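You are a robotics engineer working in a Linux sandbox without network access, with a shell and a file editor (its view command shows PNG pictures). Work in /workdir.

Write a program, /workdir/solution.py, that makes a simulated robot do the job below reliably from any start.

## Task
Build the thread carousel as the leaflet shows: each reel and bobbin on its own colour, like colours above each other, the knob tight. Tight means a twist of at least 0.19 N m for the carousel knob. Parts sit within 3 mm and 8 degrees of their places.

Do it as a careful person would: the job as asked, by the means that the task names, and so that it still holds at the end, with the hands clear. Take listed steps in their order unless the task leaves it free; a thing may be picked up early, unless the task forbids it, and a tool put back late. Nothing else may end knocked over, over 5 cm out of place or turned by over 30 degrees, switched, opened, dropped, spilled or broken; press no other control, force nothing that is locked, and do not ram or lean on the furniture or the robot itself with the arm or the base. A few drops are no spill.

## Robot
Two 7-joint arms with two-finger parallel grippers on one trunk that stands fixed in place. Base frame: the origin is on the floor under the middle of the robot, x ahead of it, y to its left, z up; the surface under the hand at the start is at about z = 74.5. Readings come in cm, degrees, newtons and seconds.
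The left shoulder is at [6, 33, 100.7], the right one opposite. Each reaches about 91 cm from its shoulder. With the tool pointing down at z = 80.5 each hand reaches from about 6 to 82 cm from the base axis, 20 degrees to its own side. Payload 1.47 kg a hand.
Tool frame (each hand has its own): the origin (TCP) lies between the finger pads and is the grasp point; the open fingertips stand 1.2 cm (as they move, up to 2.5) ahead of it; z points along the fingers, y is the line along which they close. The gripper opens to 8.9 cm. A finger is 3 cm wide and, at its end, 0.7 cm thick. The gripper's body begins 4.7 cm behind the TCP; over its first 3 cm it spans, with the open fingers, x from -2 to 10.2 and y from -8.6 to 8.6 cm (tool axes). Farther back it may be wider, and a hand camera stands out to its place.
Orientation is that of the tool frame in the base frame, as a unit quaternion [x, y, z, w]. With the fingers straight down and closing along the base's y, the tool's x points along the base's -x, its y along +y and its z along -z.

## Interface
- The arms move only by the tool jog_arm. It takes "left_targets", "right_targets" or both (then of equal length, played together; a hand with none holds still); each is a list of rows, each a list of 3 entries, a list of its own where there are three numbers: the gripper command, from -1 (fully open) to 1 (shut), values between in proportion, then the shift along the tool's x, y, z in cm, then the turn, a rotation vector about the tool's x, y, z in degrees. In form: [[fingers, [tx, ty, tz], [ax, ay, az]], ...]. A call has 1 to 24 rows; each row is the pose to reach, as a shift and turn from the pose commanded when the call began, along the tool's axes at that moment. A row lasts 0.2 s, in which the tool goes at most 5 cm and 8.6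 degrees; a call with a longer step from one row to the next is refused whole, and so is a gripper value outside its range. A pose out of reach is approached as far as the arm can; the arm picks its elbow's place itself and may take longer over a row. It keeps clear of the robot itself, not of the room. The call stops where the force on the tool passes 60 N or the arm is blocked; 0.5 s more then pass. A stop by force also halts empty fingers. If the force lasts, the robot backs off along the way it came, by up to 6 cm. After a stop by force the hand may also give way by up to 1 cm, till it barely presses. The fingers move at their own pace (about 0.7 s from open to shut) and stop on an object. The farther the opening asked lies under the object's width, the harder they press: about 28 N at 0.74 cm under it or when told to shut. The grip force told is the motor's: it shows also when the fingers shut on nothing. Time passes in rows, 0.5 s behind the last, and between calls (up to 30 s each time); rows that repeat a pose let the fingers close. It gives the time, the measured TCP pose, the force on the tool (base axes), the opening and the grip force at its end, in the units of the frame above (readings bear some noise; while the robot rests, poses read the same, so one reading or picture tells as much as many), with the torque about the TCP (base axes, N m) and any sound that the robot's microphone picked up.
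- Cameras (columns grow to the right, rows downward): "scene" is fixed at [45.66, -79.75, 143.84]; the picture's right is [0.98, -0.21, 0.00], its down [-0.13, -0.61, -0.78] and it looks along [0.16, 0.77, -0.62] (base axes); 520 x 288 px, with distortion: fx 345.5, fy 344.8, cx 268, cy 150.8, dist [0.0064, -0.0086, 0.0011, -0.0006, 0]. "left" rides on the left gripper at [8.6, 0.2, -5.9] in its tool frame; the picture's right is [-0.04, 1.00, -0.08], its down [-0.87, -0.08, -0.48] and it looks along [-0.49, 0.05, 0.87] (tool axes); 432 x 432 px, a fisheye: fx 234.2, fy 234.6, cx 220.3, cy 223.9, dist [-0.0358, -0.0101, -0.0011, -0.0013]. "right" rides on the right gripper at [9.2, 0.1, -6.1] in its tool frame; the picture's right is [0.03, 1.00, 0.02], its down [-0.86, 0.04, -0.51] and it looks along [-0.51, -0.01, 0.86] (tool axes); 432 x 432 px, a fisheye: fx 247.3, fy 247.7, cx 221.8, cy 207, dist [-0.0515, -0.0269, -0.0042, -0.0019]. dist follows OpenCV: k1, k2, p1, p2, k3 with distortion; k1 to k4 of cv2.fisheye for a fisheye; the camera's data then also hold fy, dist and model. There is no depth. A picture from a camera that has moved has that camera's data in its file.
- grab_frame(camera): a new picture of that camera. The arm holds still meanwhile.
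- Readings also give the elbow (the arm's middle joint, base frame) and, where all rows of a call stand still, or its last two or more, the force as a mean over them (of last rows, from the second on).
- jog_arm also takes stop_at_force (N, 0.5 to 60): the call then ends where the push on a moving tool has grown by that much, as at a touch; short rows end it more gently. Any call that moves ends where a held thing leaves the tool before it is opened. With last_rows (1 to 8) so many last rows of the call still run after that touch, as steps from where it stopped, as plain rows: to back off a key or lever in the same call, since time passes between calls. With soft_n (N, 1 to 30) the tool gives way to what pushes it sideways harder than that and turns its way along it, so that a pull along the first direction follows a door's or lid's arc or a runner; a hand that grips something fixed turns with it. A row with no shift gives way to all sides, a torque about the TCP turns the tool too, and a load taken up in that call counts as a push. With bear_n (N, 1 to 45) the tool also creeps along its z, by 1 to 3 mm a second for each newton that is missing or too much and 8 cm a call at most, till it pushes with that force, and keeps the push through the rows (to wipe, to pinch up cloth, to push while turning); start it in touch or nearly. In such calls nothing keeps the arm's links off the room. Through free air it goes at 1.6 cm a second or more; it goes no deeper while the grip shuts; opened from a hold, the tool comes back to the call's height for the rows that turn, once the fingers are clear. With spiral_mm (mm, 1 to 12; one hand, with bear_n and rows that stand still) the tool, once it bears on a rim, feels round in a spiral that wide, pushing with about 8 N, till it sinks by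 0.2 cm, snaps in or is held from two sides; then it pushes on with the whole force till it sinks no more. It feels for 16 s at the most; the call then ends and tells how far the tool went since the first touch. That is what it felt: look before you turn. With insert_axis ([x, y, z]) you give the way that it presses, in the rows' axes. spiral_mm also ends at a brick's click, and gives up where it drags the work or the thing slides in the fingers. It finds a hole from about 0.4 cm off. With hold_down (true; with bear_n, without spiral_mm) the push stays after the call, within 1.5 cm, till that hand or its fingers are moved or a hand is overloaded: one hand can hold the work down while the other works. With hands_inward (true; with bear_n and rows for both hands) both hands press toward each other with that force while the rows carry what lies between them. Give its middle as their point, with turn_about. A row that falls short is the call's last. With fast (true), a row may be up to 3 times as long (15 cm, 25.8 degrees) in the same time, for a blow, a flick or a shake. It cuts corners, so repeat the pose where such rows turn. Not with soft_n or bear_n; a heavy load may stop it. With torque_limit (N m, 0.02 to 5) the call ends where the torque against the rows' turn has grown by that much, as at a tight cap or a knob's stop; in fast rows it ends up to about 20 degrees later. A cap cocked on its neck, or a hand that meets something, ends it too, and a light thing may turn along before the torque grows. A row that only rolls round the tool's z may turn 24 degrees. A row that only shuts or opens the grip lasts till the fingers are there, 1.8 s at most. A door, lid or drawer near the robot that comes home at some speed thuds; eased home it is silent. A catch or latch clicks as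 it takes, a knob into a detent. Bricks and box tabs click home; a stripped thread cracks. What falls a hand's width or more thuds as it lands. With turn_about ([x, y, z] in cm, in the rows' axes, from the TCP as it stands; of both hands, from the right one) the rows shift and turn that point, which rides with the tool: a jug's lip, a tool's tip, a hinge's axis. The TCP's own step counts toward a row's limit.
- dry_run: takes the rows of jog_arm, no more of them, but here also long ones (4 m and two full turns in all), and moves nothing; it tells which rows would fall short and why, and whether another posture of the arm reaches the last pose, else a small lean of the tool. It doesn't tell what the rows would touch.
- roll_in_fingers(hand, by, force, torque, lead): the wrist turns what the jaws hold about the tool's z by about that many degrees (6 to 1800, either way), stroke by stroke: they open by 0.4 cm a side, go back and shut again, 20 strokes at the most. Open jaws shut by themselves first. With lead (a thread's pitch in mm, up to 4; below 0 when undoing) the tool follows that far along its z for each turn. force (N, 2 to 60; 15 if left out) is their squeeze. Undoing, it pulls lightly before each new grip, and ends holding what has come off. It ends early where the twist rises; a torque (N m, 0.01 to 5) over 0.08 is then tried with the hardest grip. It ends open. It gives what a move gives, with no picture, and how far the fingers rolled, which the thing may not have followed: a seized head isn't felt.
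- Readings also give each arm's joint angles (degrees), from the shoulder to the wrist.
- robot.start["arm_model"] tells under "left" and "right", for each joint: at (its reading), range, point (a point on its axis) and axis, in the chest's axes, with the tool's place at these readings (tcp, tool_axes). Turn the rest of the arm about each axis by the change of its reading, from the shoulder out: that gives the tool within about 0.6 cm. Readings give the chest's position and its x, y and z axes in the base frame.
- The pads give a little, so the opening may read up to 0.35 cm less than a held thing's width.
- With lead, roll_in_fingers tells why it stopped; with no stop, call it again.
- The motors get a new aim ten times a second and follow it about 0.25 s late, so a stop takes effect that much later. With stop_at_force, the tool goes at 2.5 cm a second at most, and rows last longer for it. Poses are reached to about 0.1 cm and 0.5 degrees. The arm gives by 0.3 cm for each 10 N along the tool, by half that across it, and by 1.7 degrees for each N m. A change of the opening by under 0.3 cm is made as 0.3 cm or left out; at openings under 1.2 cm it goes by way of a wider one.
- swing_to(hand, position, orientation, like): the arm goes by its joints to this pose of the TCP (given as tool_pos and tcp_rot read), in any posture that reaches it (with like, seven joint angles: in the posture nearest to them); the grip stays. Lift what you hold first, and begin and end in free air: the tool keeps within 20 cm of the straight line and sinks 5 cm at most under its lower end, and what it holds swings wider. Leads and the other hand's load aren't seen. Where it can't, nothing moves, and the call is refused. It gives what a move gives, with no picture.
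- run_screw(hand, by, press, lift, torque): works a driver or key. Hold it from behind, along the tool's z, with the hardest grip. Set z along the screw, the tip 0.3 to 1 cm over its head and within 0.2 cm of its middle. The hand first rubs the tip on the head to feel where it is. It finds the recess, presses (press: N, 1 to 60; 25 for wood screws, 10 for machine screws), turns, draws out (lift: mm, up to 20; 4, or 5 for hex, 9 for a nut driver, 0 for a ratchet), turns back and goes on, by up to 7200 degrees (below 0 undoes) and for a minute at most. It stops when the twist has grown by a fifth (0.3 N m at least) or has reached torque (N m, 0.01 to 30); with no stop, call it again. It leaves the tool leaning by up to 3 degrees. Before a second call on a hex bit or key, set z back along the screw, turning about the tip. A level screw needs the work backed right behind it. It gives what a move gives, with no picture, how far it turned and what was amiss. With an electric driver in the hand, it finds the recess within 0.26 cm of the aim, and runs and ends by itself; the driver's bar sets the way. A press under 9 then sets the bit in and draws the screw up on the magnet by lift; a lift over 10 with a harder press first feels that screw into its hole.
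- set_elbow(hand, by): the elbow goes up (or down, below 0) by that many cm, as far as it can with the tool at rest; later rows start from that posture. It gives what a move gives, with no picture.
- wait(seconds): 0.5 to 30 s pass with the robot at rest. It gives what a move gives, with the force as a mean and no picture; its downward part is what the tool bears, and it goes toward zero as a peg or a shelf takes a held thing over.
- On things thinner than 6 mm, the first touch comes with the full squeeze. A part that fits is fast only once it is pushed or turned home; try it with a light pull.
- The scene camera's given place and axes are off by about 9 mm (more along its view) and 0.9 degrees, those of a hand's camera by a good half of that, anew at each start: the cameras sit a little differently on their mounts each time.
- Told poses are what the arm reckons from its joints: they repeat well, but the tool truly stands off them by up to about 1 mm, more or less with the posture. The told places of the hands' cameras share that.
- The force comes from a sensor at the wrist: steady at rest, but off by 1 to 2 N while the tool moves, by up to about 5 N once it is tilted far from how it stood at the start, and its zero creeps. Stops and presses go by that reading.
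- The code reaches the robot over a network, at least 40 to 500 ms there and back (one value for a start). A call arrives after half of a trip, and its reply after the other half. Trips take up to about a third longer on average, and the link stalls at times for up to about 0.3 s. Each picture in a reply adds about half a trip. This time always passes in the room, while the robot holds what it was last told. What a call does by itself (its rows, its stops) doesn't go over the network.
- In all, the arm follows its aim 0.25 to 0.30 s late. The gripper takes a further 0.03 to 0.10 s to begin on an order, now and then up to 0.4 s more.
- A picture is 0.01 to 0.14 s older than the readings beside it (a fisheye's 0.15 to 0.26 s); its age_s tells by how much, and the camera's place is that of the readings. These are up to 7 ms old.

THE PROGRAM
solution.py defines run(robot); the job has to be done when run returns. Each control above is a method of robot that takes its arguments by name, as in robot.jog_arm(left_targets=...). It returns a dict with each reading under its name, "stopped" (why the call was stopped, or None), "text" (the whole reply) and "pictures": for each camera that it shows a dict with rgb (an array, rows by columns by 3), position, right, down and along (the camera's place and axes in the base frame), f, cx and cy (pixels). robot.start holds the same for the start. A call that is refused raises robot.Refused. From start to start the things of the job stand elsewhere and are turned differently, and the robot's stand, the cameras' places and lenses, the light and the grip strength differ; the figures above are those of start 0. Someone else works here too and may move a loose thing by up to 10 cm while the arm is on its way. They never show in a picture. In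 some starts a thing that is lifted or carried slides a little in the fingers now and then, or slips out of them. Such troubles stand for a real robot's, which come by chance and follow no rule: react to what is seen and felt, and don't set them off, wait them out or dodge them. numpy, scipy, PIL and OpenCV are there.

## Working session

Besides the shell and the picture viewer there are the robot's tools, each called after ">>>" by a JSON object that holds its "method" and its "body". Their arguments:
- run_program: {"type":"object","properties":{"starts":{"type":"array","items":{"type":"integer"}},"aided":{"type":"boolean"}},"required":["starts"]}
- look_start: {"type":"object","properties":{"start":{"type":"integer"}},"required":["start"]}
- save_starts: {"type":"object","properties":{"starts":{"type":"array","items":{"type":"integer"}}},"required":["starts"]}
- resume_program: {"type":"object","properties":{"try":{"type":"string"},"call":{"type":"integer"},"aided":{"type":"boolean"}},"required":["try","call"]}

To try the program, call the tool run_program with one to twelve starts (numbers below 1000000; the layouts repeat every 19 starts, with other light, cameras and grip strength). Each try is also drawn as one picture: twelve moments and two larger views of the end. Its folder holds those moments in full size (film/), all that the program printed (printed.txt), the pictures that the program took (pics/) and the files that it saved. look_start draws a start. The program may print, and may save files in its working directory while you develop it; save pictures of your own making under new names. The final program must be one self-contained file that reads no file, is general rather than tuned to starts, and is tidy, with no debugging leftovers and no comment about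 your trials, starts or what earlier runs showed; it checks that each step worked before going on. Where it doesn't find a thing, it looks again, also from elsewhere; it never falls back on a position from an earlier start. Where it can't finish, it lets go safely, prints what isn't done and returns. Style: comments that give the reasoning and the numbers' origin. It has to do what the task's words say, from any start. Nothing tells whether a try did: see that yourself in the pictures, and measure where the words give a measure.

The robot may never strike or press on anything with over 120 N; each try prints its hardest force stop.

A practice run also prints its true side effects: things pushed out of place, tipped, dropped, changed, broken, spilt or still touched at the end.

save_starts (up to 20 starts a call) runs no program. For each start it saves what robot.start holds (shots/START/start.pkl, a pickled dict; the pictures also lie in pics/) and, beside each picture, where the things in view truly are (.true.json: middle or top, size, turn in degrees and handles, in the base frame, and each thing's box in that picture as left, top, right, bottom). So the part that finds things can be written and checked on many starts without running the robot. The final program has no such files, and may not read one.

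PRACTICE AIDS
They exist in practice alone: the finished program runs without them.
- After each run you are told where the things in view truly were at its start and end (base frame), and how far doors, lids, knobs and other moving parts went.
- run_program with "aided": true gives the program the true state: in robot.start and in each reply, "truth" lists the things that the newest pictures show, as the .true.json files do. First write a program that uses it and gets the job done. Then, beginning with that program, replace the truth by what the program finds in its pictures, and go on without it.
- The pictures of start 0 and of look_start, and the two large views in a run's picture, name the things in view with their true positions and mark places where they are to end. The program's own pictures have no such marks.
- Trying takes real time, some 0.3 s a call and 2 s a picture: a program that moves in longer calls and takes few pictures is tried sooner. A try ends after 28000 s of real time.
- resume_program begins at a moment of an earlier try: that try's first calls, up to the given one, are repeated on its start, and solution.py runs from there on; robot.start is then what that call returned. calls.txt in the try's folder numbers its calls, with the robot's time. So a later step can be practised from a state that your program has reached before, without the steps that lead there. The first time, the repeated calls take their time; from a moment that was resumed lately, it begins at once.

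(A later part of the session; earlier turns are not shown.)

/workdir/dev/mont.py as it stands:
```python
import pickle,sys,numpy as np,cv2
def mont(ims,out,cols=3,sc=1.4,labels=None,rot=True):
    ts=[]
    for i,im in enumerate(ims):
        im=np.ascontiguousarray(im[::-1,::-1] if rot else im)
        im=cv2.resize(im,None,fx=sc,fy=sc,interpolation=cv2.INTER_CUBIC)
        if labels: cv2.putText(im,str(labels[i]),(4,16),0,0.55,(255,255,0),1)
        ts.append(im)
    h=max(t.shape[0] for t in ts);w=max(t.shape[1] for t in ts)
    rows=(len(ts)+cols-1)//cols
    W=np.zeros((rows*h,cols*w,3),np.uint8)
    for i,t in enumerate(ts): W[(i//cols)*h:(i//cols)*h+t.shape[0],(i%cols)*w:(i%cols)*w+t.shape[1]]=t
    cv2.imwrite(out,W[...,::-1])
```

```bash
cd /workdir && cat src/f_scene.py; cat dev/load.py dev/rec.py dev/e5.py dev/t_plan.py
```

```text
# ---------------------------------------------------------------------------
# What is known of the table, and where a hand fits in
# ---------------------------------------------------------------------------

class Scene:
    CELL = 0.5

    def __init__(self):
        self.table, self.scale = 74.5, 1.0      # as told; measured before anything is touched
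        self.base = self.deck = None            # the deck only once it sits on the post
        self.colours = None                     # of the spots, in the order of base.spots()
        self.loose, self.fitted, self.boards = {}, [], []
        self.leaflet = 0.0                      # it stands no nearer than this
        self.cells = grid(np.arange(20, 90, self.CELL), np.arange(-55, 55, self.CELL), [0]).reshape(140, -1, 3)
        self.on_table = np.zeros(self.cells.shape[:2], bool)

    @property
    def plate(self):
        """The carousel's uppermost plate, by which it is located."""
        return self.deck or self.base

    def move_carousel(self, plate):
        if self.deck:
            spin = plate.R @ self.base.R.T
            # The deck has a few degrees of play on the post.
            self.base = self.base.posed(at_height(plate.p, self.base.p[2]),
                                        plate.R if norm(rotvec_of(spin)) > 7 else None)
            self.deck = plate
        else:
            self.base = plate

    def seat(self, name):
        """The part as it is to sit on the carousel."""
        shape, colour = name
        plate = self.base if shape in (SPACER, REEL, DECK) else self.deck
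        p = plate.along(SEAT[shape] - SEAT.get(plate.shape, 0) + shape.height / 2)
        if colour:
            p = at_height(plate.spots()[self.colours.index(colour)], p[2])
        return Thing(shape, self.scale, p, plate.R, colour)

    def carousel(self):
        return [self.base] + [self.deck if name[0] is DECK else self.seat(name) for name in self.fitted]

    def things(self, but=None):
        return [thing for thing in self.carousel() + list(self.loose.values()) if thing.name != but]

    def obstacles(self, but):
        return np.vstack([thing.surface() for thing in self.things(but)] + [board.pegs for board in self.boards])

    def floor(self, points, margin=0.0):
        """The height of the table, board or plate under each point."""
        z = np.full(np.shape(points)[:-1], self.table)
        for board in self.boards:
            z = np.where(board.distance(points) <= margin, self.table + BOARD, z)
        for plate in (self.loose.get((DECK, None)), self.base, self.deck):
            if plate:
                z = np.where(gap(points, plate.p) <= plate.radius + margin, plate.along(PLATE[plate.shape.name])[2], z)
        return z

    def clearance(self, arm, p, axes, opening, points):
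        """The room round the hand. Its body, whose shape is known less well, counts as 0.6 cm larger."""
        boxes = hand_boxes(opening)
        spare = np.r_[np.zeros(4), np.full(len(boxes) - 4, 0.6)]
        corners = p + box_corners(boxes) @ axes.T
        over_floor = (corners[..., 2] - self.floor(corners, 0.3)).min(axis=1) + np.where(spare, 0, 0.5)
        # The leaflet stands behind the parts, 3 cm at least, and leans back at 60 degrees.
        foot = max(self.leaflet, (p + 2.5 * axes[:, 2])[0] + 3.0)
        before_leaflet = (0.87 * (foot - corners[..., 0]) + 0.5 * (corners[..., 2] - self.table)).min(axis=1)
        room = np.min([box_distance((points - p) @ axes, boxes).min(axis=0, initial=9), over_floor, before_leaflet + 0.6], axis=0)
        wrist = arm.wrist(p, axes)
        round_wrist = min(norm(points - wrist, axis=1).min(initial=99), wrist[2] - self.table) - 7.0
        return min((room - spare).min(), round_wrist)

    def best_pose(self, arm, options, points, least):
        """Of the (cost, TCP, axes, opening) options, the best one that the arm reaches, also from
        above, counting lack of room and the turn to get there as costs."""
        best = None
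        heading = split_axes(arm.axes)[0]
        rated = [(cost + 0.001 * abs(arm.roll(p, axes)) + 0.002 * abs(wrap(split_axes(axes)[0] - heading)), p, axes, opening)
                 for cost, p, axes, opening in options
                 if arm.reaches(p, axes) and arm.reaches(p + 6 * UP, axes) and abs(arm.roll(p, axes)) < 152]
        for cost, p, axes, opening in sorted(rated, key=lambda option: option[0]):
            if best and cost > best[0]:
                break
            room = self.clearance(arm, p, axes, opening, points)
            cost += 25 * max(0.0, 0.7 - room) ** 2
            if room > least and (not best or cost < best[0]):
                best = cost, p, axes, opening
        return best

    def grasp(self, arm, part, failed):
        """How to take a part. Best is along its axis, so that it can go straight onto the carousel.
        A far one needs a leaning hand. A lying one is taken with so much lean that a quarter
        turn of the hand stands it up."""
        standing = part.tilt < 40
        if standing:
            frame, up, tall, depth = swing(UP, part.axis), part.axis, part.height, DEPTH[part.shape]
            headings = np.arange(0.0, 360.0, 7.5)
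            leans = {lean: (lean > 0) * 0.5 + (lean > 10) * 3 + lean / 25 for lean in (0, 5, 10, 20, 27, 35, 42, 50)}
        else:
            frame, up, tall, depth = np.eye(3), UP, part.width, part.radius + 0.8
            headings = bearing(part.axis) + np.array([0.0, 180.0])
            leans = {55: 0, 50: 0.3, -30: 0.6, 45: 0.9, -25: 1.2, -20: 1.5, 0: 6, 15: 6.5, 30: 7}
        if part.shape is DECK:
            tall = part.height - PLATE["deck"]
        top = part.along(part.shape.height) if standing else part.p + part.radius * UP
        options = []
        for lean, cost in leans.items():
            # A leaning finger takes the part near its lower corner, which must clear the floor.
            aside = np.clip(lean / 25, -1, 1)
            deepest = min(depth, tall - 0.28 - (1.5 - abs(aside)) * np.sin(np.radians(abs(lean))))
            for heading in headings:
                axes = frame @ tool_axes(heading, lean)
                tried = 2.0 * sum(abs(wrap(2 * (heading - other))) < 50 for other in failed)
                for extra, deep, shift, play in ((0, 1, 0, 1.8), (0.4, 1, 0, 1.1), (0.9, 1, 0.5, 1.1),
                                                 (0.9, 1, -0.5, 1.1), (2.0, 0.65, 0, 1.1)):
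                    if abs(aside + shift) <= 1:
                        p = top - deep * deepest * up - axes @ [-aside - shift, 0, fingertip(part.width)]
                        options.append((cost + extra + tried, p, axes, part.width + play))
        return self.best_pose(arm, options, self.obstacles(part.name), -0.15)

    def seating(self, arm, spins=np.arange(-180.0, 180.0, 6.0)):
        """The hand's pose that puts what it holds on its seat; only the deck's turn is prescribed."""
        part = arm.load
        seat = self.seat(part.name)
        upright = swing(part.axis, UP)
        if part.shape is DECK:
            spins = [bearing(seat.R[:, 0]) - bearing((upright @ part.R)[:, 0])]
        options = []
        for spin in spins:
            axes = turn(spin * UP) @ upright @ arm.axes
            # From outside, the camera sees most of the plate.
            options.append((-0.05 * axes[:2, 0] @ (seat.p - self.base.p)[:2], seat.p - axes @ arm.held.p, axes, part.width + 0.7))
        points = self.obstacles(part.name) if part.colour else np.zeros((0, 3))
        return self.best_pose(arm, options, points, -0.2)

    def room(self, ignore=()):
        """For each cell, how far it is to the table's edge, a board or a thing."""
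        room = cv2.distanceTransform(np.pad(self.on_table, 1).astype(np.uint8), cv2.DIST_L2, 5)[1:-1, 1:-1] * self.CELL
        away = [board.distance(self.cells) for board in self.boards]
        away += [gap(self.cells, thing.p) - max(thing.radius, thing.height / 2 * np.sin(np.radians(thing.tilt)))
                 for thing in [self.base, *self.loose.values()] if thing.shape not in ignore]
        return np.min([room - 1.5, self.leaflet - self.cells[..., 0]] + away, axis=0)

    def work_spot(self, arms):
        """Where the base should stand: near both shoulders, clear of the rest, with a free straight way there."""
        room = self.room(ignore=(BASE,)).astype(np.float32) - self.base.radius
        ways = self.base.p[:2] + np.linspace(0, 1, 30)[:, None, None, None] * (self.cells - self.base.p)[..., :2]
        along = sample(room, (ways - self.cells[0, 0, :2])[..., ::-1] / self.CELL)
        cost = np.maximum(np.max([gap(self.cells, arm.shoulder) for arm in arms], axis=0), 53.0)
        cost += 0.8 * np.maximum(0, 5 - room) + 0.05 * gap(self.cells, self.base.p)
        cost[(along.min(axis=0) < np.minimum(along[0] - 0.2, 0.8))] = np.inf
        return at_height(self.cells[np.unravel_index(cost.argmin(), cost.shape)], self.base.p[2])

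    def setting_down(self, arm, spots=None):
        """The hand's pose that stands what it holds on free table, where it can be taken from
        straight above. If the hand can't turn that far, the part may drop upright from a slant
        well short of tipping, or is laid down again."""
        part = arm.load
        spins = [0.0] if spots else np.arange(0.0, 360.0, 15.0)
        if not spots:
            room = self.room() - max(part.radius, part.height / 2)
            cost = np.maximum(0, 5 - room) + 0.1 * np.abs(gap(self.cells, arm.shoulder) - 46)
            cost += 0.3 * np.maximum(0, 24 - gap(self.cells, self.base.p))
            cost[(room < 1.2) | (gap(self.cells, arm.shoulder) > 65)] = np.inf
            spots = []
            while np.isfinite(cost.min()) and len(spots) < 12:
                spots.append((cost.min(), self.cells[np.unravel_index(cost.argmin(), cost.shape)]))
                cost[gap(self.cells, spots[-1][1]) < 7] = np.inf
        ends = (1, -1) if part.shape in (SPACER, REEL, BOBBIN) else (1,)
        slants = list(np.arange(0, 0.45 * np.degrees(np.arctan2(2 * part.radius, part.height)), 5.0)) + [90.0]
        options = []
        for end, slant in ((end, slant) for end in ends for slant in slants):
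            axes = swing(end * part.axis, UP) @ arm.axes
            axes = turn(-slant * unit(split_axes(axes)[1])) @ axes
            a = np.radians(slant)
            height = part.height / 2 * np.cos(a) + part.radius * np.sin(a)
            lean = norm(split_axes(axes)[1])
            if lean < 62:
                for spin in spins:
                    spun = turn(spin * UP) @ axes
                    options += [(cost + slant / 8, at_height(spot, self.table + height) - spun @ arm.held.p, spun, part.width + 1.5)
                                for cost, spot in spots]
        return self.best_pose(arm, options, self.obstacles(part.name), 0.2)


import pickle, glob, sys, time, os
sys.path.insert(0,'/workdir/dev')
from mont import mont
for f in sorted(glob.glob('/workdir/src/[a-z]_*.py')):
    exec(compile(open(f).read(), f, 'exec'))
np.set_printoptions(suppress=True, precision=2, linewidth=200)
def shots_of(k):
    d = k if isinstance(k,str) else ('/workdir/runs/009_start%d' if k < 12 else '/workdir/runs/010_start%d') % k
    return pickle.load(open(d + '/shots.pkl', 'rb'))
def views_of(S, keep_error=False):
    mounts = {}; V = []
    for i, s in enumerate(S):
        key = (s['side'], tuple(s['mount'][2])) if keep_error else s['side']
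        if key not in mounts:
            m = Mount.__new__(Mount); m.eye, m.R = s['mount'][:2]; m.correct(s['mount'][2] if keep_error else np.zeros(6)); mounts[key] = m
        v = View(s['pic'], mounts[key], s['opening']); v.index = i; v.truth = s['truth']; v.side = s['side']; V.append(v)
    return V, mounts
def survey_of(k, side):
    CAL=pickle.load(open('/workdir/dev/cal.pkl','rb'))[k][side]
    S=shots_of(k); idx=range(2,13) if side=='right' else range(13,25)
    V,M=views_of([S[i] for i in idx]); M[side].correct(CAL[0]); M[side].white=np.median([v.rgb[60:300:4,60:-60:4] for v in V[:5]],axis=(0,1,2))
    return V, CAL[1], CAL[2], Thing(BASE,CAL[1],CAL[3],CAL[4])
def truth_things(T,scale):
    out=[]
    for t in T:
        n=t['name']; sh=REEL if 'reel' in n else BOBBIN if 'machine' in n else SPACER if 'spacer' in n else BASE if 'base' in n else DECK if 'deck' in n else DISH if 'dish' in n else CUSHION if 'cushion' in n else KNOB if 'knob' in n else None
        if sh is None: continue
        th=Thing(sh,scale,t['centre'],turn((t['yaw']-90)*UP),n.split()[0] if sh in (REEL,BOBBIN) else None); th.true_tilt=t['tilt']; th.raw=t; out.append(th)
    return out
def draw(view,things,sc=2,col=(0,255,255),others=()):
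    im=cv2.resize(np.clip(view.rgb*1.15,0,255).astype(np.uint8),None,fx=sc,fy=sc,interpolation=cv2.INTER_CUBIC)
    for t in things:
        P,_,_=visible_outline(t,view,others)
        for u in (view.project(P)+.5)*sc-.5: cv2.circle(im,(int(u[0]*16),int(u[1]*16)),10,col,-1,cv2.LINE_AA,4)
    return im
SH={s.name:s for s in (BASE,DECK,SPACER,REEL,BOBBIN,DISH,CUSHION,KNOB)}
def found_of(k): return [Thing(SH[f[0]],*f[1:]) for f in pickle.load(open(f'/workdir/dev/found{k}.pkl','rb'))]
class FakeArm(Arm):
    def __init__(s,side):
        s.side=side; s.sign=1 if side=='left' else -1; s.shoulder=np.array([6,33.*s.sign,100.7]); s.held=None; s.state={}; s.put(np.array([45,0,100.]),tool_axes(0))
    def put(s,p,axes): s.state[s.side+'_tool_pos']=p; s.state[s.side+'_tcp_rot']=Rotation.from_matrix(axes).as_quat()
def scene_of(k):
    T=found_of(k); B,bare,tz=pickle.load(open(f'/workdir/dev/boards{k}.pkl','rb')); S=Scene(); S.base=T[0]; S.scale=T[0].scale; S.table=tz; S.colours=list(COLOURS)
    S.boards=[Board(*b) for b in B]; S.boards[0].add_pegs(S.scale); S.leaflet=S.base.p[0]+13
    for t in T[1:]:
        if t.tilt<12: t=t.posed(at_height(t.p,tz+(.8 if t.along(0)[2]-tz>.4 else 0)+t.height/2),swing(t.axis,UP)@t.R)
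        S.loose[t.name]=t
    S.on_table=bare|np.any([gap(S.cells,t.p)<t.radius+3+t.height/2 for t in T]+[b.distance(S.cells)<2 for b in S.boards],axis=0)
    return S

# ---- development recorder ----
import pickle, time
np.set_printoptions(suppress=True, precision=2, linewidth=200)
SHOTS = []
def _look(self):
    r = self.robot.grab_frame(camera=self.side)
    pic = r["pictures"][self.side]
    import sys
    SHOTS.append(dict(pic=pic, side=self.side, opening=self.opening, truth=r.get('truth'), tag=sys._getframe(1).f_code.co_name + '<' + sys._getframe(2).f_code.co_name, time=self.state['time'], mount=(self.mount.eye, self.mount.R, self.mount.error.copy()), joints=self.read('joint angles')))
    v = View(pic, self.mount, self.opening); v.index = len(SHOTS) - 1
    return v
Arm.look = _look
def run(robot):
    state = dict(robot.start)
    L, R = Arm(robot, 'left', state), Arm(robot, 'right', state)
    table = 74.6
    def park(A):
        p = np.array([30., 46 * A.sign, 105]); A.move(p, tool_axes(A.outward(p), 0), settle=0)
    def over(A, xy, h, lean=32):
        eye = np.array([*xy, table + h]); M = tool_axes(A.outward(eye), lean)
        p = A.within_reach(eye - M @ A.mount.eye, M)
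        s = A.move(p, M, settle=2)
        if s or norm(A.tcp - p) > .3: print('over', xy, s, A.tcp - p, state['text'][-300:])
        return A.look()
    def cal(A, c):
        side = 1 if A.sign * A.read('joint angles')[6] > 0 else -1
        for rel, lean, h in ((130, 0, 26.5), (55, 25, 29), (0, 45, 30), (0, 15, 39), (-55, 25, 29), (-130, 0, 26.5)):
            hd = A.outward(c) + side * rel; M = tool_axes(hd, lean)
            eye = at_height(c, table + h) + level(hd) * h * np.tan(np.radians(24 - lean))
            p = A.within_reach(eye - M @ A.mount.eye, M)
            s = A.move(p, M, settle=2)
            pass
            A.look()
    try:
        t0 = time.time()
        L.move(np.array([32., 44, 106]), tool_axes(23 + (130 if L.read('joint angles')[6] > 0 else -130)), settle=0)
        M = tool_axes(175); R.move(np.array([56., -5, 104]), M, settle=2); v = R.look()
        b = find_plate(BASE, 1, Sweep([v], (35, -35), (95, 30)), [table + 1.5], 0.12)
        print('base', b.p, b.score)
        cal(R, b.p)
        for xy in ((45, -22), (45, -40), (60, -44), (60, -24), (74, -22), (75, -40)): over(R, xy, 29.5)
        park(R)
        cal(L, b.p)
        for xy in ((52, 14), (52, 32), (65, 36), (65, 20), (76, 10), (78, 30)): over(L, xy, 29.5)
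        print('real', time.time() - t0)
    finally:
        pickle.dump(SHOTS, open('shots.pkl', 'wb'))
exec(open('/workdir/dev/load.py').read())
def lean_of(a): return round(norm(split_axes(a)[1])*np.sign(a[2,0]+1e-6))
for k in eval(sys.argv[1]):
    S=scene_of(k); L,R=FakeArm('left'),FakeArm('right'); t0=time.time()
    w=S.work_spot([L,R]); line=f'{k} spot {w[:2]}'; S.base=S.base.posed(w); worst=9
    for step in STEPS:
        todo=[n for n in step if n in S.loose]
        while todo:
            A=L if S.loose[todo[0]].p[1]>0 else R
            G={n:S.grasp(A,S.loose[n],[]) for n in todo}; n=min(todo,key=lambda n:(G[n][0] if G[n] else 99)+20*(S.loose[n].tilt>40)); todo.remove(n); g=G[n]
            if not g: line+=f' NOGRASP {title(n)}'; continue
            c=S.clearance(A,*g[1:],S.obstacles(n)); A.put(g[1],g[2]); A.load=S.loose.pop(n)
            if c<.45 or lean_of(g[2]): line+=f' [{title(n)} l{lean_of(g[2])} c{c:.1f}'+(']' if -A.held.axis[2]>.97 else '')
            s=S.seating(A) if -A.held.axis[2]>.97 else None
            if not s:
                d=S.setting_down(A)
                if not d: line+=' NOSET'; continue
                A.put(d[1],d[2]); t=A.load; line+=f' -> {t.p[:2].round()} l{lean_of(d[2])} t{t.tilt:.0f}]'
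                S.loose[n]=t.posed(at_height(t.p,S.table+t.height/2),t.R if n[0] is DECK else np.eye(3)); g=S.grasp(A,S.loose[n],[]); A.put(g[1],g[2]); A.load=S.loose.pop(n); s=S.seating(A)
            if not s: line+=f' NOSEAT {title(n)}'
            elif n[1]: worst=min(worst,S.clearance(A,*s[1:],S.obstacles(n)))
            if n[0] is DECK: S.deck=S.seat(n)
            S.fitted.append(n)
    print(line,f'seat {worst:.2f} {time.time()-t0:.0f}s',flush=True)
```

```bash
cd /workdir && cat dev/e3.py dev/e4.py dev/mont.py; ls runs | head -50; cat dev/e2.py | head -80
```

```text
def run(robot):
    L, R = Arm(robot, 'left'), Arm(robot, 'right')
    B = np.array([48.05, 0.02]); yaw = 36.4
    def pick(A, xy, top, h, w, heading, depth, squeeze=None):
        z = top - depth + tip(w)
        A.go([*xy, z + 5], heading, 0, w=w + 1.2, say=False); A.grab('hover')
        A.go([*xy, z], heading, 0, stop_at_force=4); A.go([*xy, z], heading, 0, say=False); A.grab('at')
        A.go([*xy, z], heading, 0, w=0 if squeeze is None else w - squeeze, hold=2); A.grab('shut')
        off = A.p[2] - (top - h)
        A.go([xy[0] - 0.5, xy[1], z + 5], heading, 0)
        return off
    def tries(A, xy, entry, seat, off, heading, offs):
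        A.go([*A.p[:2] * 0.8, max(A.p[2], 91 + off)], say=False)
        A.go([*xy, 91 + off], heading, 0, say=False)
        A.go([*xy, entry + 0.4 + off], heading, 0, say=False)
        for d in offs:
            q = xy + (rz(heading) @ [d, 0, 0])[:2]
            A.go([*q, entry + 0.4 + off], heading, 0, say=False); A.go([*q, entry + 0.4 + off], heading, 0); A.grab('over')
            A.go([*q, seat - 0.3 + off], heading, 0, step=0.2, stop_at_force=5, say=False)
            print('  offset', d, 'bottom', round(A.p[2] - off, 2), 'side', np.round(A.p[:2] - xy, 2), 'F', A.get('ft_force'), A.get('torque'), (A.last['stopped'] or '')[:70])
    def release(A):
        w = A.get('opening'); A.go(w=w + 0.6, hold=2); A.go(A.p + [0, 0, 2.5], say=False); A.grab('done'); A.go([*A.p[:2], 96], say=False)
    def show(w=None):
        R.go([*R.p[:2], 96], say=False); R.go([35, -3, 106], 0, 0, say=False); L.grab('side')
        R.go([35, -3, 111], 0, 0, say=False); L.grab('side'); R.go([40, -10, 106], say=False)
    try:
        R.go([38, -30, 100], 0, 0, say=False)
        print('SPACER'); L.go([60, 20, 98], -120, 0, say=False)
        off = pick(L, [74.1, 14.9], 82.8, 7.5, 2.7, -120, 2.5)
        tries(L, B, 89.6, 76.0, off, -120, [0.25, 0]); release(L)
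        for name, xy, a, offs in (('red', [66.1, 18.4], 87.8, [0.3, 0.15, 0]),):
            print('REEL', name); L.go([*xy, 96], -120, 0, say=False)
            off = pick(L, xy, 79.65, 4.35, 2.9, -120, 1.4)
            tries(L, B + (rz(a) @ [5.61, 0, 0])[:2], 78.6, 76.0, off, a + 37, offs); release(L)
        L.go([35, 20, 100], -90, 0, say=False); L.go([35, 3, 98], -90, 90, w=8.9, say=False)
        print('DECK'); R.go([65, -36, 92], 92, 0, say=False)
        off = pick(R, [76.9, -36.1], 77.7, 2.4, 3.1, 92, 1.2)
        R.go([60, -30, 96], say=False); R.go([35, -8, 106], 0, 0, say=False); L.grab('side'); R.go([35, -8, 112], 0, 0, say=False); L.grab('side')
        tries(R, B, 89.6, 83.5, off, 36.4, [0.15, 0]); release(R)
        R.go([38, -30, 100], 0, 0, say=False)
        print('BOBBIN'); L.go([35, 20, 100], -90, 0, say=False); L.go([60.7, 30.4, 92], -90, 0, say=False)
        off = pick(L, [53.5, 27.0], 76.4, 1.1, 2.0, -90, 0.85)
        a = yaw - 51.43
        tries(L, B + (rz(a) @ [4.4, 0, 0])[:2], 86, 84.3, off, a + 37, [0.3, 0.15, 0]); release(L)
        L.go([35, 20, 100], -90, 0, say=False); L.go([35, 3, 98], -90, 90, w=8.9, say=False)
        print('DISH'); off = pick(R, [63.6, -24.48], 76.3, 1.0, 5.1, 90, 0.75, 0.6); show()
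        tries(R, B, 89.6, 85.5, off, 40, [0.15, 0]); release(R); R.go([43, -31, 96], say=False)
        print('CUSHION'); off = pick(R, [43.12, -31.5], 76.7, 2.2, 4.2, 40, 1.4, 0.5); show()
        tries(R, B, 89.6, 85.7, off, 40, [0.15, 0]); release(R); R.go([53, -36, 96], say=False)
        print('KNOB'); off = pick(R, [53.59, -36.16], 76.3, 1.8, 2.6, 40, 1.4); show()
        tries(R, B, 89.6, 88.5, off, 40, [0])
    finally:
        save()
np.set_printoptions(suppress=True)
def run(robot):
    L, R = Arm(robot, 'left'), Arm(robot, 'right')
    def rep(tag):
        extra = [l for l in R.last['text'].split('\n') if not l.startswith(('left_', 'right_', 'chest', 'time')) and 'allow' not in l]
        print(tag, R.p, 'h', round(R.hl(R.R)[0]), 'F', R.get('ft_force'), 'T', R.get('torque'), 'w', R.get('opening'), R.get('gripper_force'), 't', R.last['time'], round(time.time()) % 1000, extra)
    try:
        z = [0, 0, 0]
        R.go([48.05, 0.02, 92.8]); R.go([48.05, 0.02, 92.8])
        R.go([48.05, 0.02, 91.5], step=0.1, stop_at_force=5); rep('down')
        R.last = robot.jog_arm(right_targets=[[1, z, z]] * 4, bear_n=5, spiral_mm=2); rep('spiral'); R.grab('k'); L.grab('k')
        for k in range(8):
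            R.last = robot.jog_arm(right_targets=[[1, z, [0, 0, 5 * i]] for i in range(1, 5)], bear_n=4, torque_limit=0.15); rep('turn')
            if R.last['stopped']: break
        R.last = robot.jog_arm(right_targets=[[1, [0, 0, -0.05 * i], z] for i in range(1, 9)], stop_at_force=8); rep('pull')
        R.last = robot.jog_arm(right_targets=[[1, z, z]] * 6, bear_n=3); rep('bear')
        R.grab('k')
        for by in (360,):
            R.last = robot.roll_in_fingers(hand='right', by=by, torque=0.26, lead=1.25); rep('roll'); R.grab('k')
            if R.last['stopped']: break
    finally:
        save()
import pickle,sys,numpy as np,cv2
def mont(ims,out,cols=3,sc=1.4,labels=None,rot=True):
    ts=[]
    for i,im in enumerate(ims):
        im=np.ascontiguousarray(im[::-1,::-1] if rot else im)
        im=cv2.resize(im,None,fx=sc,fy=sc,interpolation=cv2.INTER_CUBIC)
        if labels: cv2.putText(im,str(labels[i]),(4,16),0,0.55,(255,255,0),1)
        ts.append(im)
    h=max(t.shape[0] for t in ts);w=max(t.shape[1] for t in ts)
    rows=(len(ts)+cols-1)//cols
    W=np.zeros((rows*h,cols*w,3),np.uint8)
    for i,t in enumerate(ts): W[(i//cols)*h:(i//cols)*h+t.shape[0],(i%cols)*w:(i%cols)*w+t.shape[1]]=t
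    cv2.imwrite(out,W[...,::-1])
002_start0
003_start0
004_start0
005_start0
006_start0
007_start0
008_start0
009_start0
009_start1
009_start10
009_start11
009_start2
009_start3
009_start4
009_start5
009_start6
009_start7
009_start8
009_start9
010_start12
010_start13
010_start14
010_start15
010_start16
010_start17
010_start18
def run(robot):
    L, R = Arm(robot, 'left'), Arm(robot, 'right')
    T = {t['name']: t for t in robot.start['truth']}
    b = np.array(T['carousel base']['centre']); z0, zt = T['carousel base']['foot_top_z']
    try:
        print('precision: measured pose as the origin')
        for i in range(3): R.go([45, -15, 100], 120, 0)
        for d in (0.03, 0.06, 0.1, 0.2, 0.1, 0.0): R.go([45 + d, -15, 100], 120, 0)
        print('precision: commanded pose as the origin')
        R.track = True
        R.go([50, -10, 100], 60, 0)
        for i in range(2): R.go([50, -10, 100], 60, 0)
        for d in (0.03, 0.06, 0.1, 0.2, 0.1, 0.0): R.go([50 + d, -10, 100], 60, 0)
        R.go([40, -20, 105], 10, 0); R.go([50, -10, 100], 60, 0, hold=3)
        R.track = False; R.cmd = None
        az = R.az(b)
        z = tool_axes(az, 30)[:, 2]
        g = np.array([b[0], b[1], zt - 1.2]) - z * 1.0
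        R.go(g + [0, 0, 8], az, 30, w=4); R.grab('overbase')
        R.go(g, az, 30, stop_at_force=5); R.go(g, az, 30); R.grab('atpost')
        R.go(g, az, 30, w=0, hold=3); R.grab('held')
        R.go(g + [0, 0, 1], az, 30, hold=3); R.grab('lifted')
        g2 = g + [48 - b[0], 0 - b[1], 0]
        R.go(g2 + [0, 0, 1], az, 30, step=1.5, hold=3); R.grab('carried')
        R.go(g2 + [0, 0, -0.5], az, 30, step=0.2, stop_at_force=3)
        R.go(w=5, hold=2)
        R.go(g2 + [0, 0, 7], az, 30, w=8.9)
        c = np.array([48., 0, z0])
        def ring(A):
            for h, l, up in [(0, 30, 22), (70, 20, 21), (140, 0, 20), (-70, 20, 22), (-140, 0, 21), (0, 0, 20), (0, 10, 27)]:
                hh = A.az(c) + h
                M = tool_axes(hh, l)
                cam = c + [0, 0, up + 6] + rz(hh) @ [(30 - l) * 0.3, 0, 0]
                p = cam - M @ [9, 0, -6]; p[2] = max(p[2], z0 + 19)
                A.go(p, hh, l, hold=3); A.grab('cal')
        ring(R)
        R.go([38, -30, 100], 0, 0)
        ring(L)
        # photograph the right gripper from the left camera
        L.go([35, 5, 100], -90, 75, hold=2)
        for h, w in [(0, 3.5), (90, 3.5), (90, 8.9), (-90, 3.5)]:
            R.go([35, -14, 95], h, 0, w=w, hold=3); L.last = R.last; L.grab('grip')
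    finally:
        save()
```

View /workdir/start0/pics/000_scene.png

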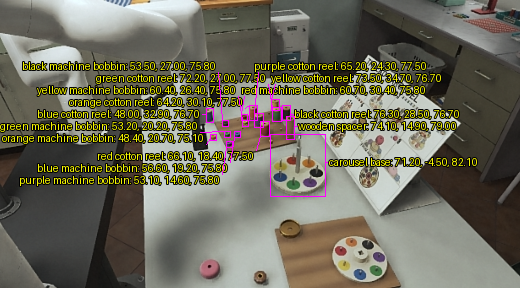

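```bash
cd /workdir && ls runs/005_start0 runs/005_start0/pics | head -80; ls runs/006_start0 runs/007_start0 runs/008_start0; cat runs/008_start0/printed.txt | cut -c1-400 | head -30
```

```text
runs/005_start0:
calls.txt
film
film.png
pics
printed.txt
shots.pkl
solution.py

runs/005_start0/pics:
048_left.json
048_left.png
052_left.json
052_left.png
054_left.json
054_left.png
062_left.json
062_left.png
067_left.json
067_left.png
076_left.json
076_left.png
081_left.json
081_left.png
084_left.json
084_left.png
087_left.json
087_left.png
096_left.json
096_left.png
101_left.json
101_left.png
106_left.json
106_left.png
111_left.json
111_left.png
120_right.json
120_right.png
123_right.json
123_right.png
125_right.json
125_right.png
130_left.json
130_left.png
132_left.json
132_left.png
139_right.json
139_right.png
143_right.json
143_right.png
148_right.json
148_right.png
155_left.json
155_left.png
158_left.json
158_left.png
160_left.json
160_left.png
168_left.json
168_left.png
172_left.json
172_left.png
177_left.json
177_left.png
181_left.json
181_left.png
187_right.json
187_right.png
190_right.json
190_right.png
192_right.json
192_right.png
197_left.json
197_left.png
199_left.json
199_left.png
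207_right.json
207_right.png
211_right.json
211_right.png
runs/006_start0:
calls.txt
film
film.png
pics
printed.txt
shots.pkl
solution.py

runs/007_start0:
calls.txt
film
film.png
pics
printed.txt
shots.pkl
solution.py

runs/008_start0:
calls.txt
film
film.png
pics
printed.txt
shots.pkl
solution.py
r [48.05  0.02 92.8 ] err [-0.02  0.03 -0.04] [ 0.2  0.2 -0. ] F [ 0.2  0.  -0.4] T [0.01 0.02 0.02] w 2.79 28.3 j [ 50  14 -13 106   4  60  -4] t 350.0 1.5  
r [48.05  0.02 92.8 ] err [0.01 0.02 0.05] [-0.3  0.4 -0. ] F [ 0.1 -0.3 -0.5] T [0.06 0.01 0.03] w 2.79 27.5 j [ 50  15 -13 105   4  60  -4] t 351.1 1.1  
r [48.05  0.02 91.5 ] err [-0.02 -0.03  1.01] [-0.1  0.1  0. ] F [-0.4 -0.4 -0.3] T [0.02 0.   0.03] w 2.79 27.4 j [ 50  15 -13 106   4  60  -4] t 353.2 3.4 stopped in row 8 (right hand): the force on the tool changed by as much as was asked; the commanded pose now lies on the row's line, as far along as the tool got ["stopped in row 8 (right hand): the force on the tool changed by as much as was 
down [48.03 -0.01 92.51] h 40 F [-0.4 -0.4 -0.3] T [0.02 0.   0.03] w 2.79 27.4 t 353.2 342 ["stopped in row 8 (right hand): the force on the tool changed by as much as was asked; the commanded pose now lies on the row's line, as far along as the tool got"]
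spiral [47.91 -0.07 91.89] h 40 F [ 0.   0.2 -0.1] T [ 0.02 -0.02  0.02] w 2.79 28.2 t 356.1 348 ['the right tool went since the first touch: [-0.12, -0.07, -0.62]', 'stopped in row 4 (right hand): it sank and bears again, or is held from two sides; the commanded pose is now the measured one']
turn [47.88 -0.03 91.88] h 20 F [-2.  -1.5  4.6] T [-0.06  0.04  0.05] w 2.79 28.2 t 357.9 353 []
turn [47.89  0.05 91.9 ] h 0 F [-2.   0.2  2.9] T [0.01 0.02 0.04] w 2.79 27.9 t 359.3 357 []
turn [47.9   0.1  91.89] h -20 F [-2.7  0.   4.5] T [-0.07  0.06  0.04] w 2.79 27.9 t 360.7 360 []
turn [47.92  0.15 91.89] h -40 F [-1.   2.   3.9] T [-0.11  0.07  0.05] w 2.79 28.1 t 362.2 363 []
turn [47.96  0.18 91.89] h -60 F [1.7 3.  2.5] T [-0.11  0.08  0.04] w 2.79 28.2 t 363.6 367 []
turn [48.01  0.19 91.86] h -80 F [2.3 4.  2.6] T [-0.07  0.12  0.05] w 2.79 28.1 t 365.0 370 []
turn [48.06  0.19 91.85] h -100 F [3.3 3.6 3.8] T [0.1  0.1  0.04] w 2.79 28.5 t 366.5 374 []
turn [48.12  0.16 91.83] h -120 F [3.  3.7 3.7] T [0.12 0.12 0.04] w 2.79 27.8 t 367.9 377 []
pull [48.02  0.04 91.84] h -120 F [ 3.1  2.3 -1.7] T [0.26 0.05 0.01] w 2.79 28.0 t 370.1 382 []
bear [48.03  0.04 91.84] h -120 F [1.4 1.6 2.3] T [0.11 0.03 0.04] w 2.79 27.3 t 371.9 386 []
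roll [47.87 -0.1  91.74] h -113 F [ 0.1  0.  -0.2] T [0.   0.   0.03] w 4.2 0.0 t 399.2 428 ['fingers rolled: 360.0', 'strokes: 3']
```

```bash
cd /workdir && python -c "
import sys; sys.path.insert(0,'dev')
from mont import *
import glob
fs=sorted(glob.glob('runs/005_start0/pics/*.png'))
sel=[f for f in fs if any(k in f for k in ('081','084','087','096','111','125','139','148','160','168','181','207'))]
mont([cv2.imread(f)[...,::-1] for f in sel],'/tmp/m.png',cols=4,sc=1.05,labels=[f[-13:-4] for f in sel])
"; cut -c1-200 runs/005_start0/printed.txt | grep -E "^[A-Z]|offset" 
```

```text
SPACER
  offset 0.25 bottom 85.56 side [-0.03 -0.24] F [ 0.1 -0.3  0.2] [ 0.04 -0.02  0.  ] stopped in row 24 (left hand): the force on the tool changed by as muc
  offset 0 bottom 77.49 side [ 0.02 -0.04] F [-0.9  0.6  0.9] [-0.02 -0.05  0.  ] stopped in row 18 (left hand): the force on the tool changed by as muc
REEL red
  offset 0.3 bottom 79.03 side [-0.16  0.23] F [ 0.1 -0.1  0.3] [-0.02  0.   -0.01] stopped in row 3 (left hand): the force on the tool changed by as much
  offset 0.15 bottom 76.11 side [-0.06  0.04] F [ 0.5 -0.6  0.2] [-0.06 -0.02 -0.01] stopped in row 18 (left hand): the force on the tool changed by as muc
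  offset 0 bottom 76.1 side [ 0.01 -0.04] F [0.  0.1 0. ] [ 0.03  0.01 -0.01] stopped in row 18 (left hand): the force on the tool changed by as muc
DECK
  offset 0.15 bottom 88.38 side [0.15 0.09] F [-0.3 -0.7  0.8] [0.09 0.01 0.01] stopped in row 11 (right hand): the force on the tool changed by as mu
  offset 0 bottom 88.4 side [0.04 0.02] F [-0.3 -0.6  0.7] [0.06 0.02 0.02] stopped in row 11 (right hand): the force on the tool changed by as mu
BOBBIN
  offset 0.3 bottom 83.95 side [0.29 0.11] F [ 0.3 -0.1  0. ] [0.01 0.04 0.  ] 
  offset 0.15 bottom 83.93 side [ 0.23 -0.03] F [ 0.3 -0.4 -0.3] [0.05 0.04 0.  ] 
  offset 0 bottom 84.01 side [-0.03  0.  ] F [ 0.   0.1 -0.2] [-0.02 -0.03 -0.01] 
DISH
  offset 0.15 bottom 85.55 side [0.12 0.11] F [ 0.  -0.3  0.3] [ 0.04 -0.02  0.02] stopped in row 24 (right hand): the force on the tool changed by as mu
  offset 0 bottom 85.57 side [0.05 0.  ] F [-0.3 -0.6  0.8] [ 0.04 -0.02  0.02] stopped in row 2 (right hand): the force on the tool changed by as muc
CUSHION
  offset 0.15 bottom 89.64 side [0.19 0.07] F [ 0.  -0.1  0.1] [0.01 0.   0.03] stopped in row 5 (right hand): the force on the tool changed by as muc
  offset 0 bottom 85.91 side [-0.04 -0.03] F [ 0.  -0.3  0.4] [0.04 0.02 0.02] stopped in row 24 (right hand): the force on the tool changed by as mu
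KNOB
  offset 0 bottom 89.62 side [ 0.07 -0.04] F [-0.1 -0.2 -0.1] [0.05 0.   0.02] stopped in row 6 (right hand): the force on the tool changed by as muc
```

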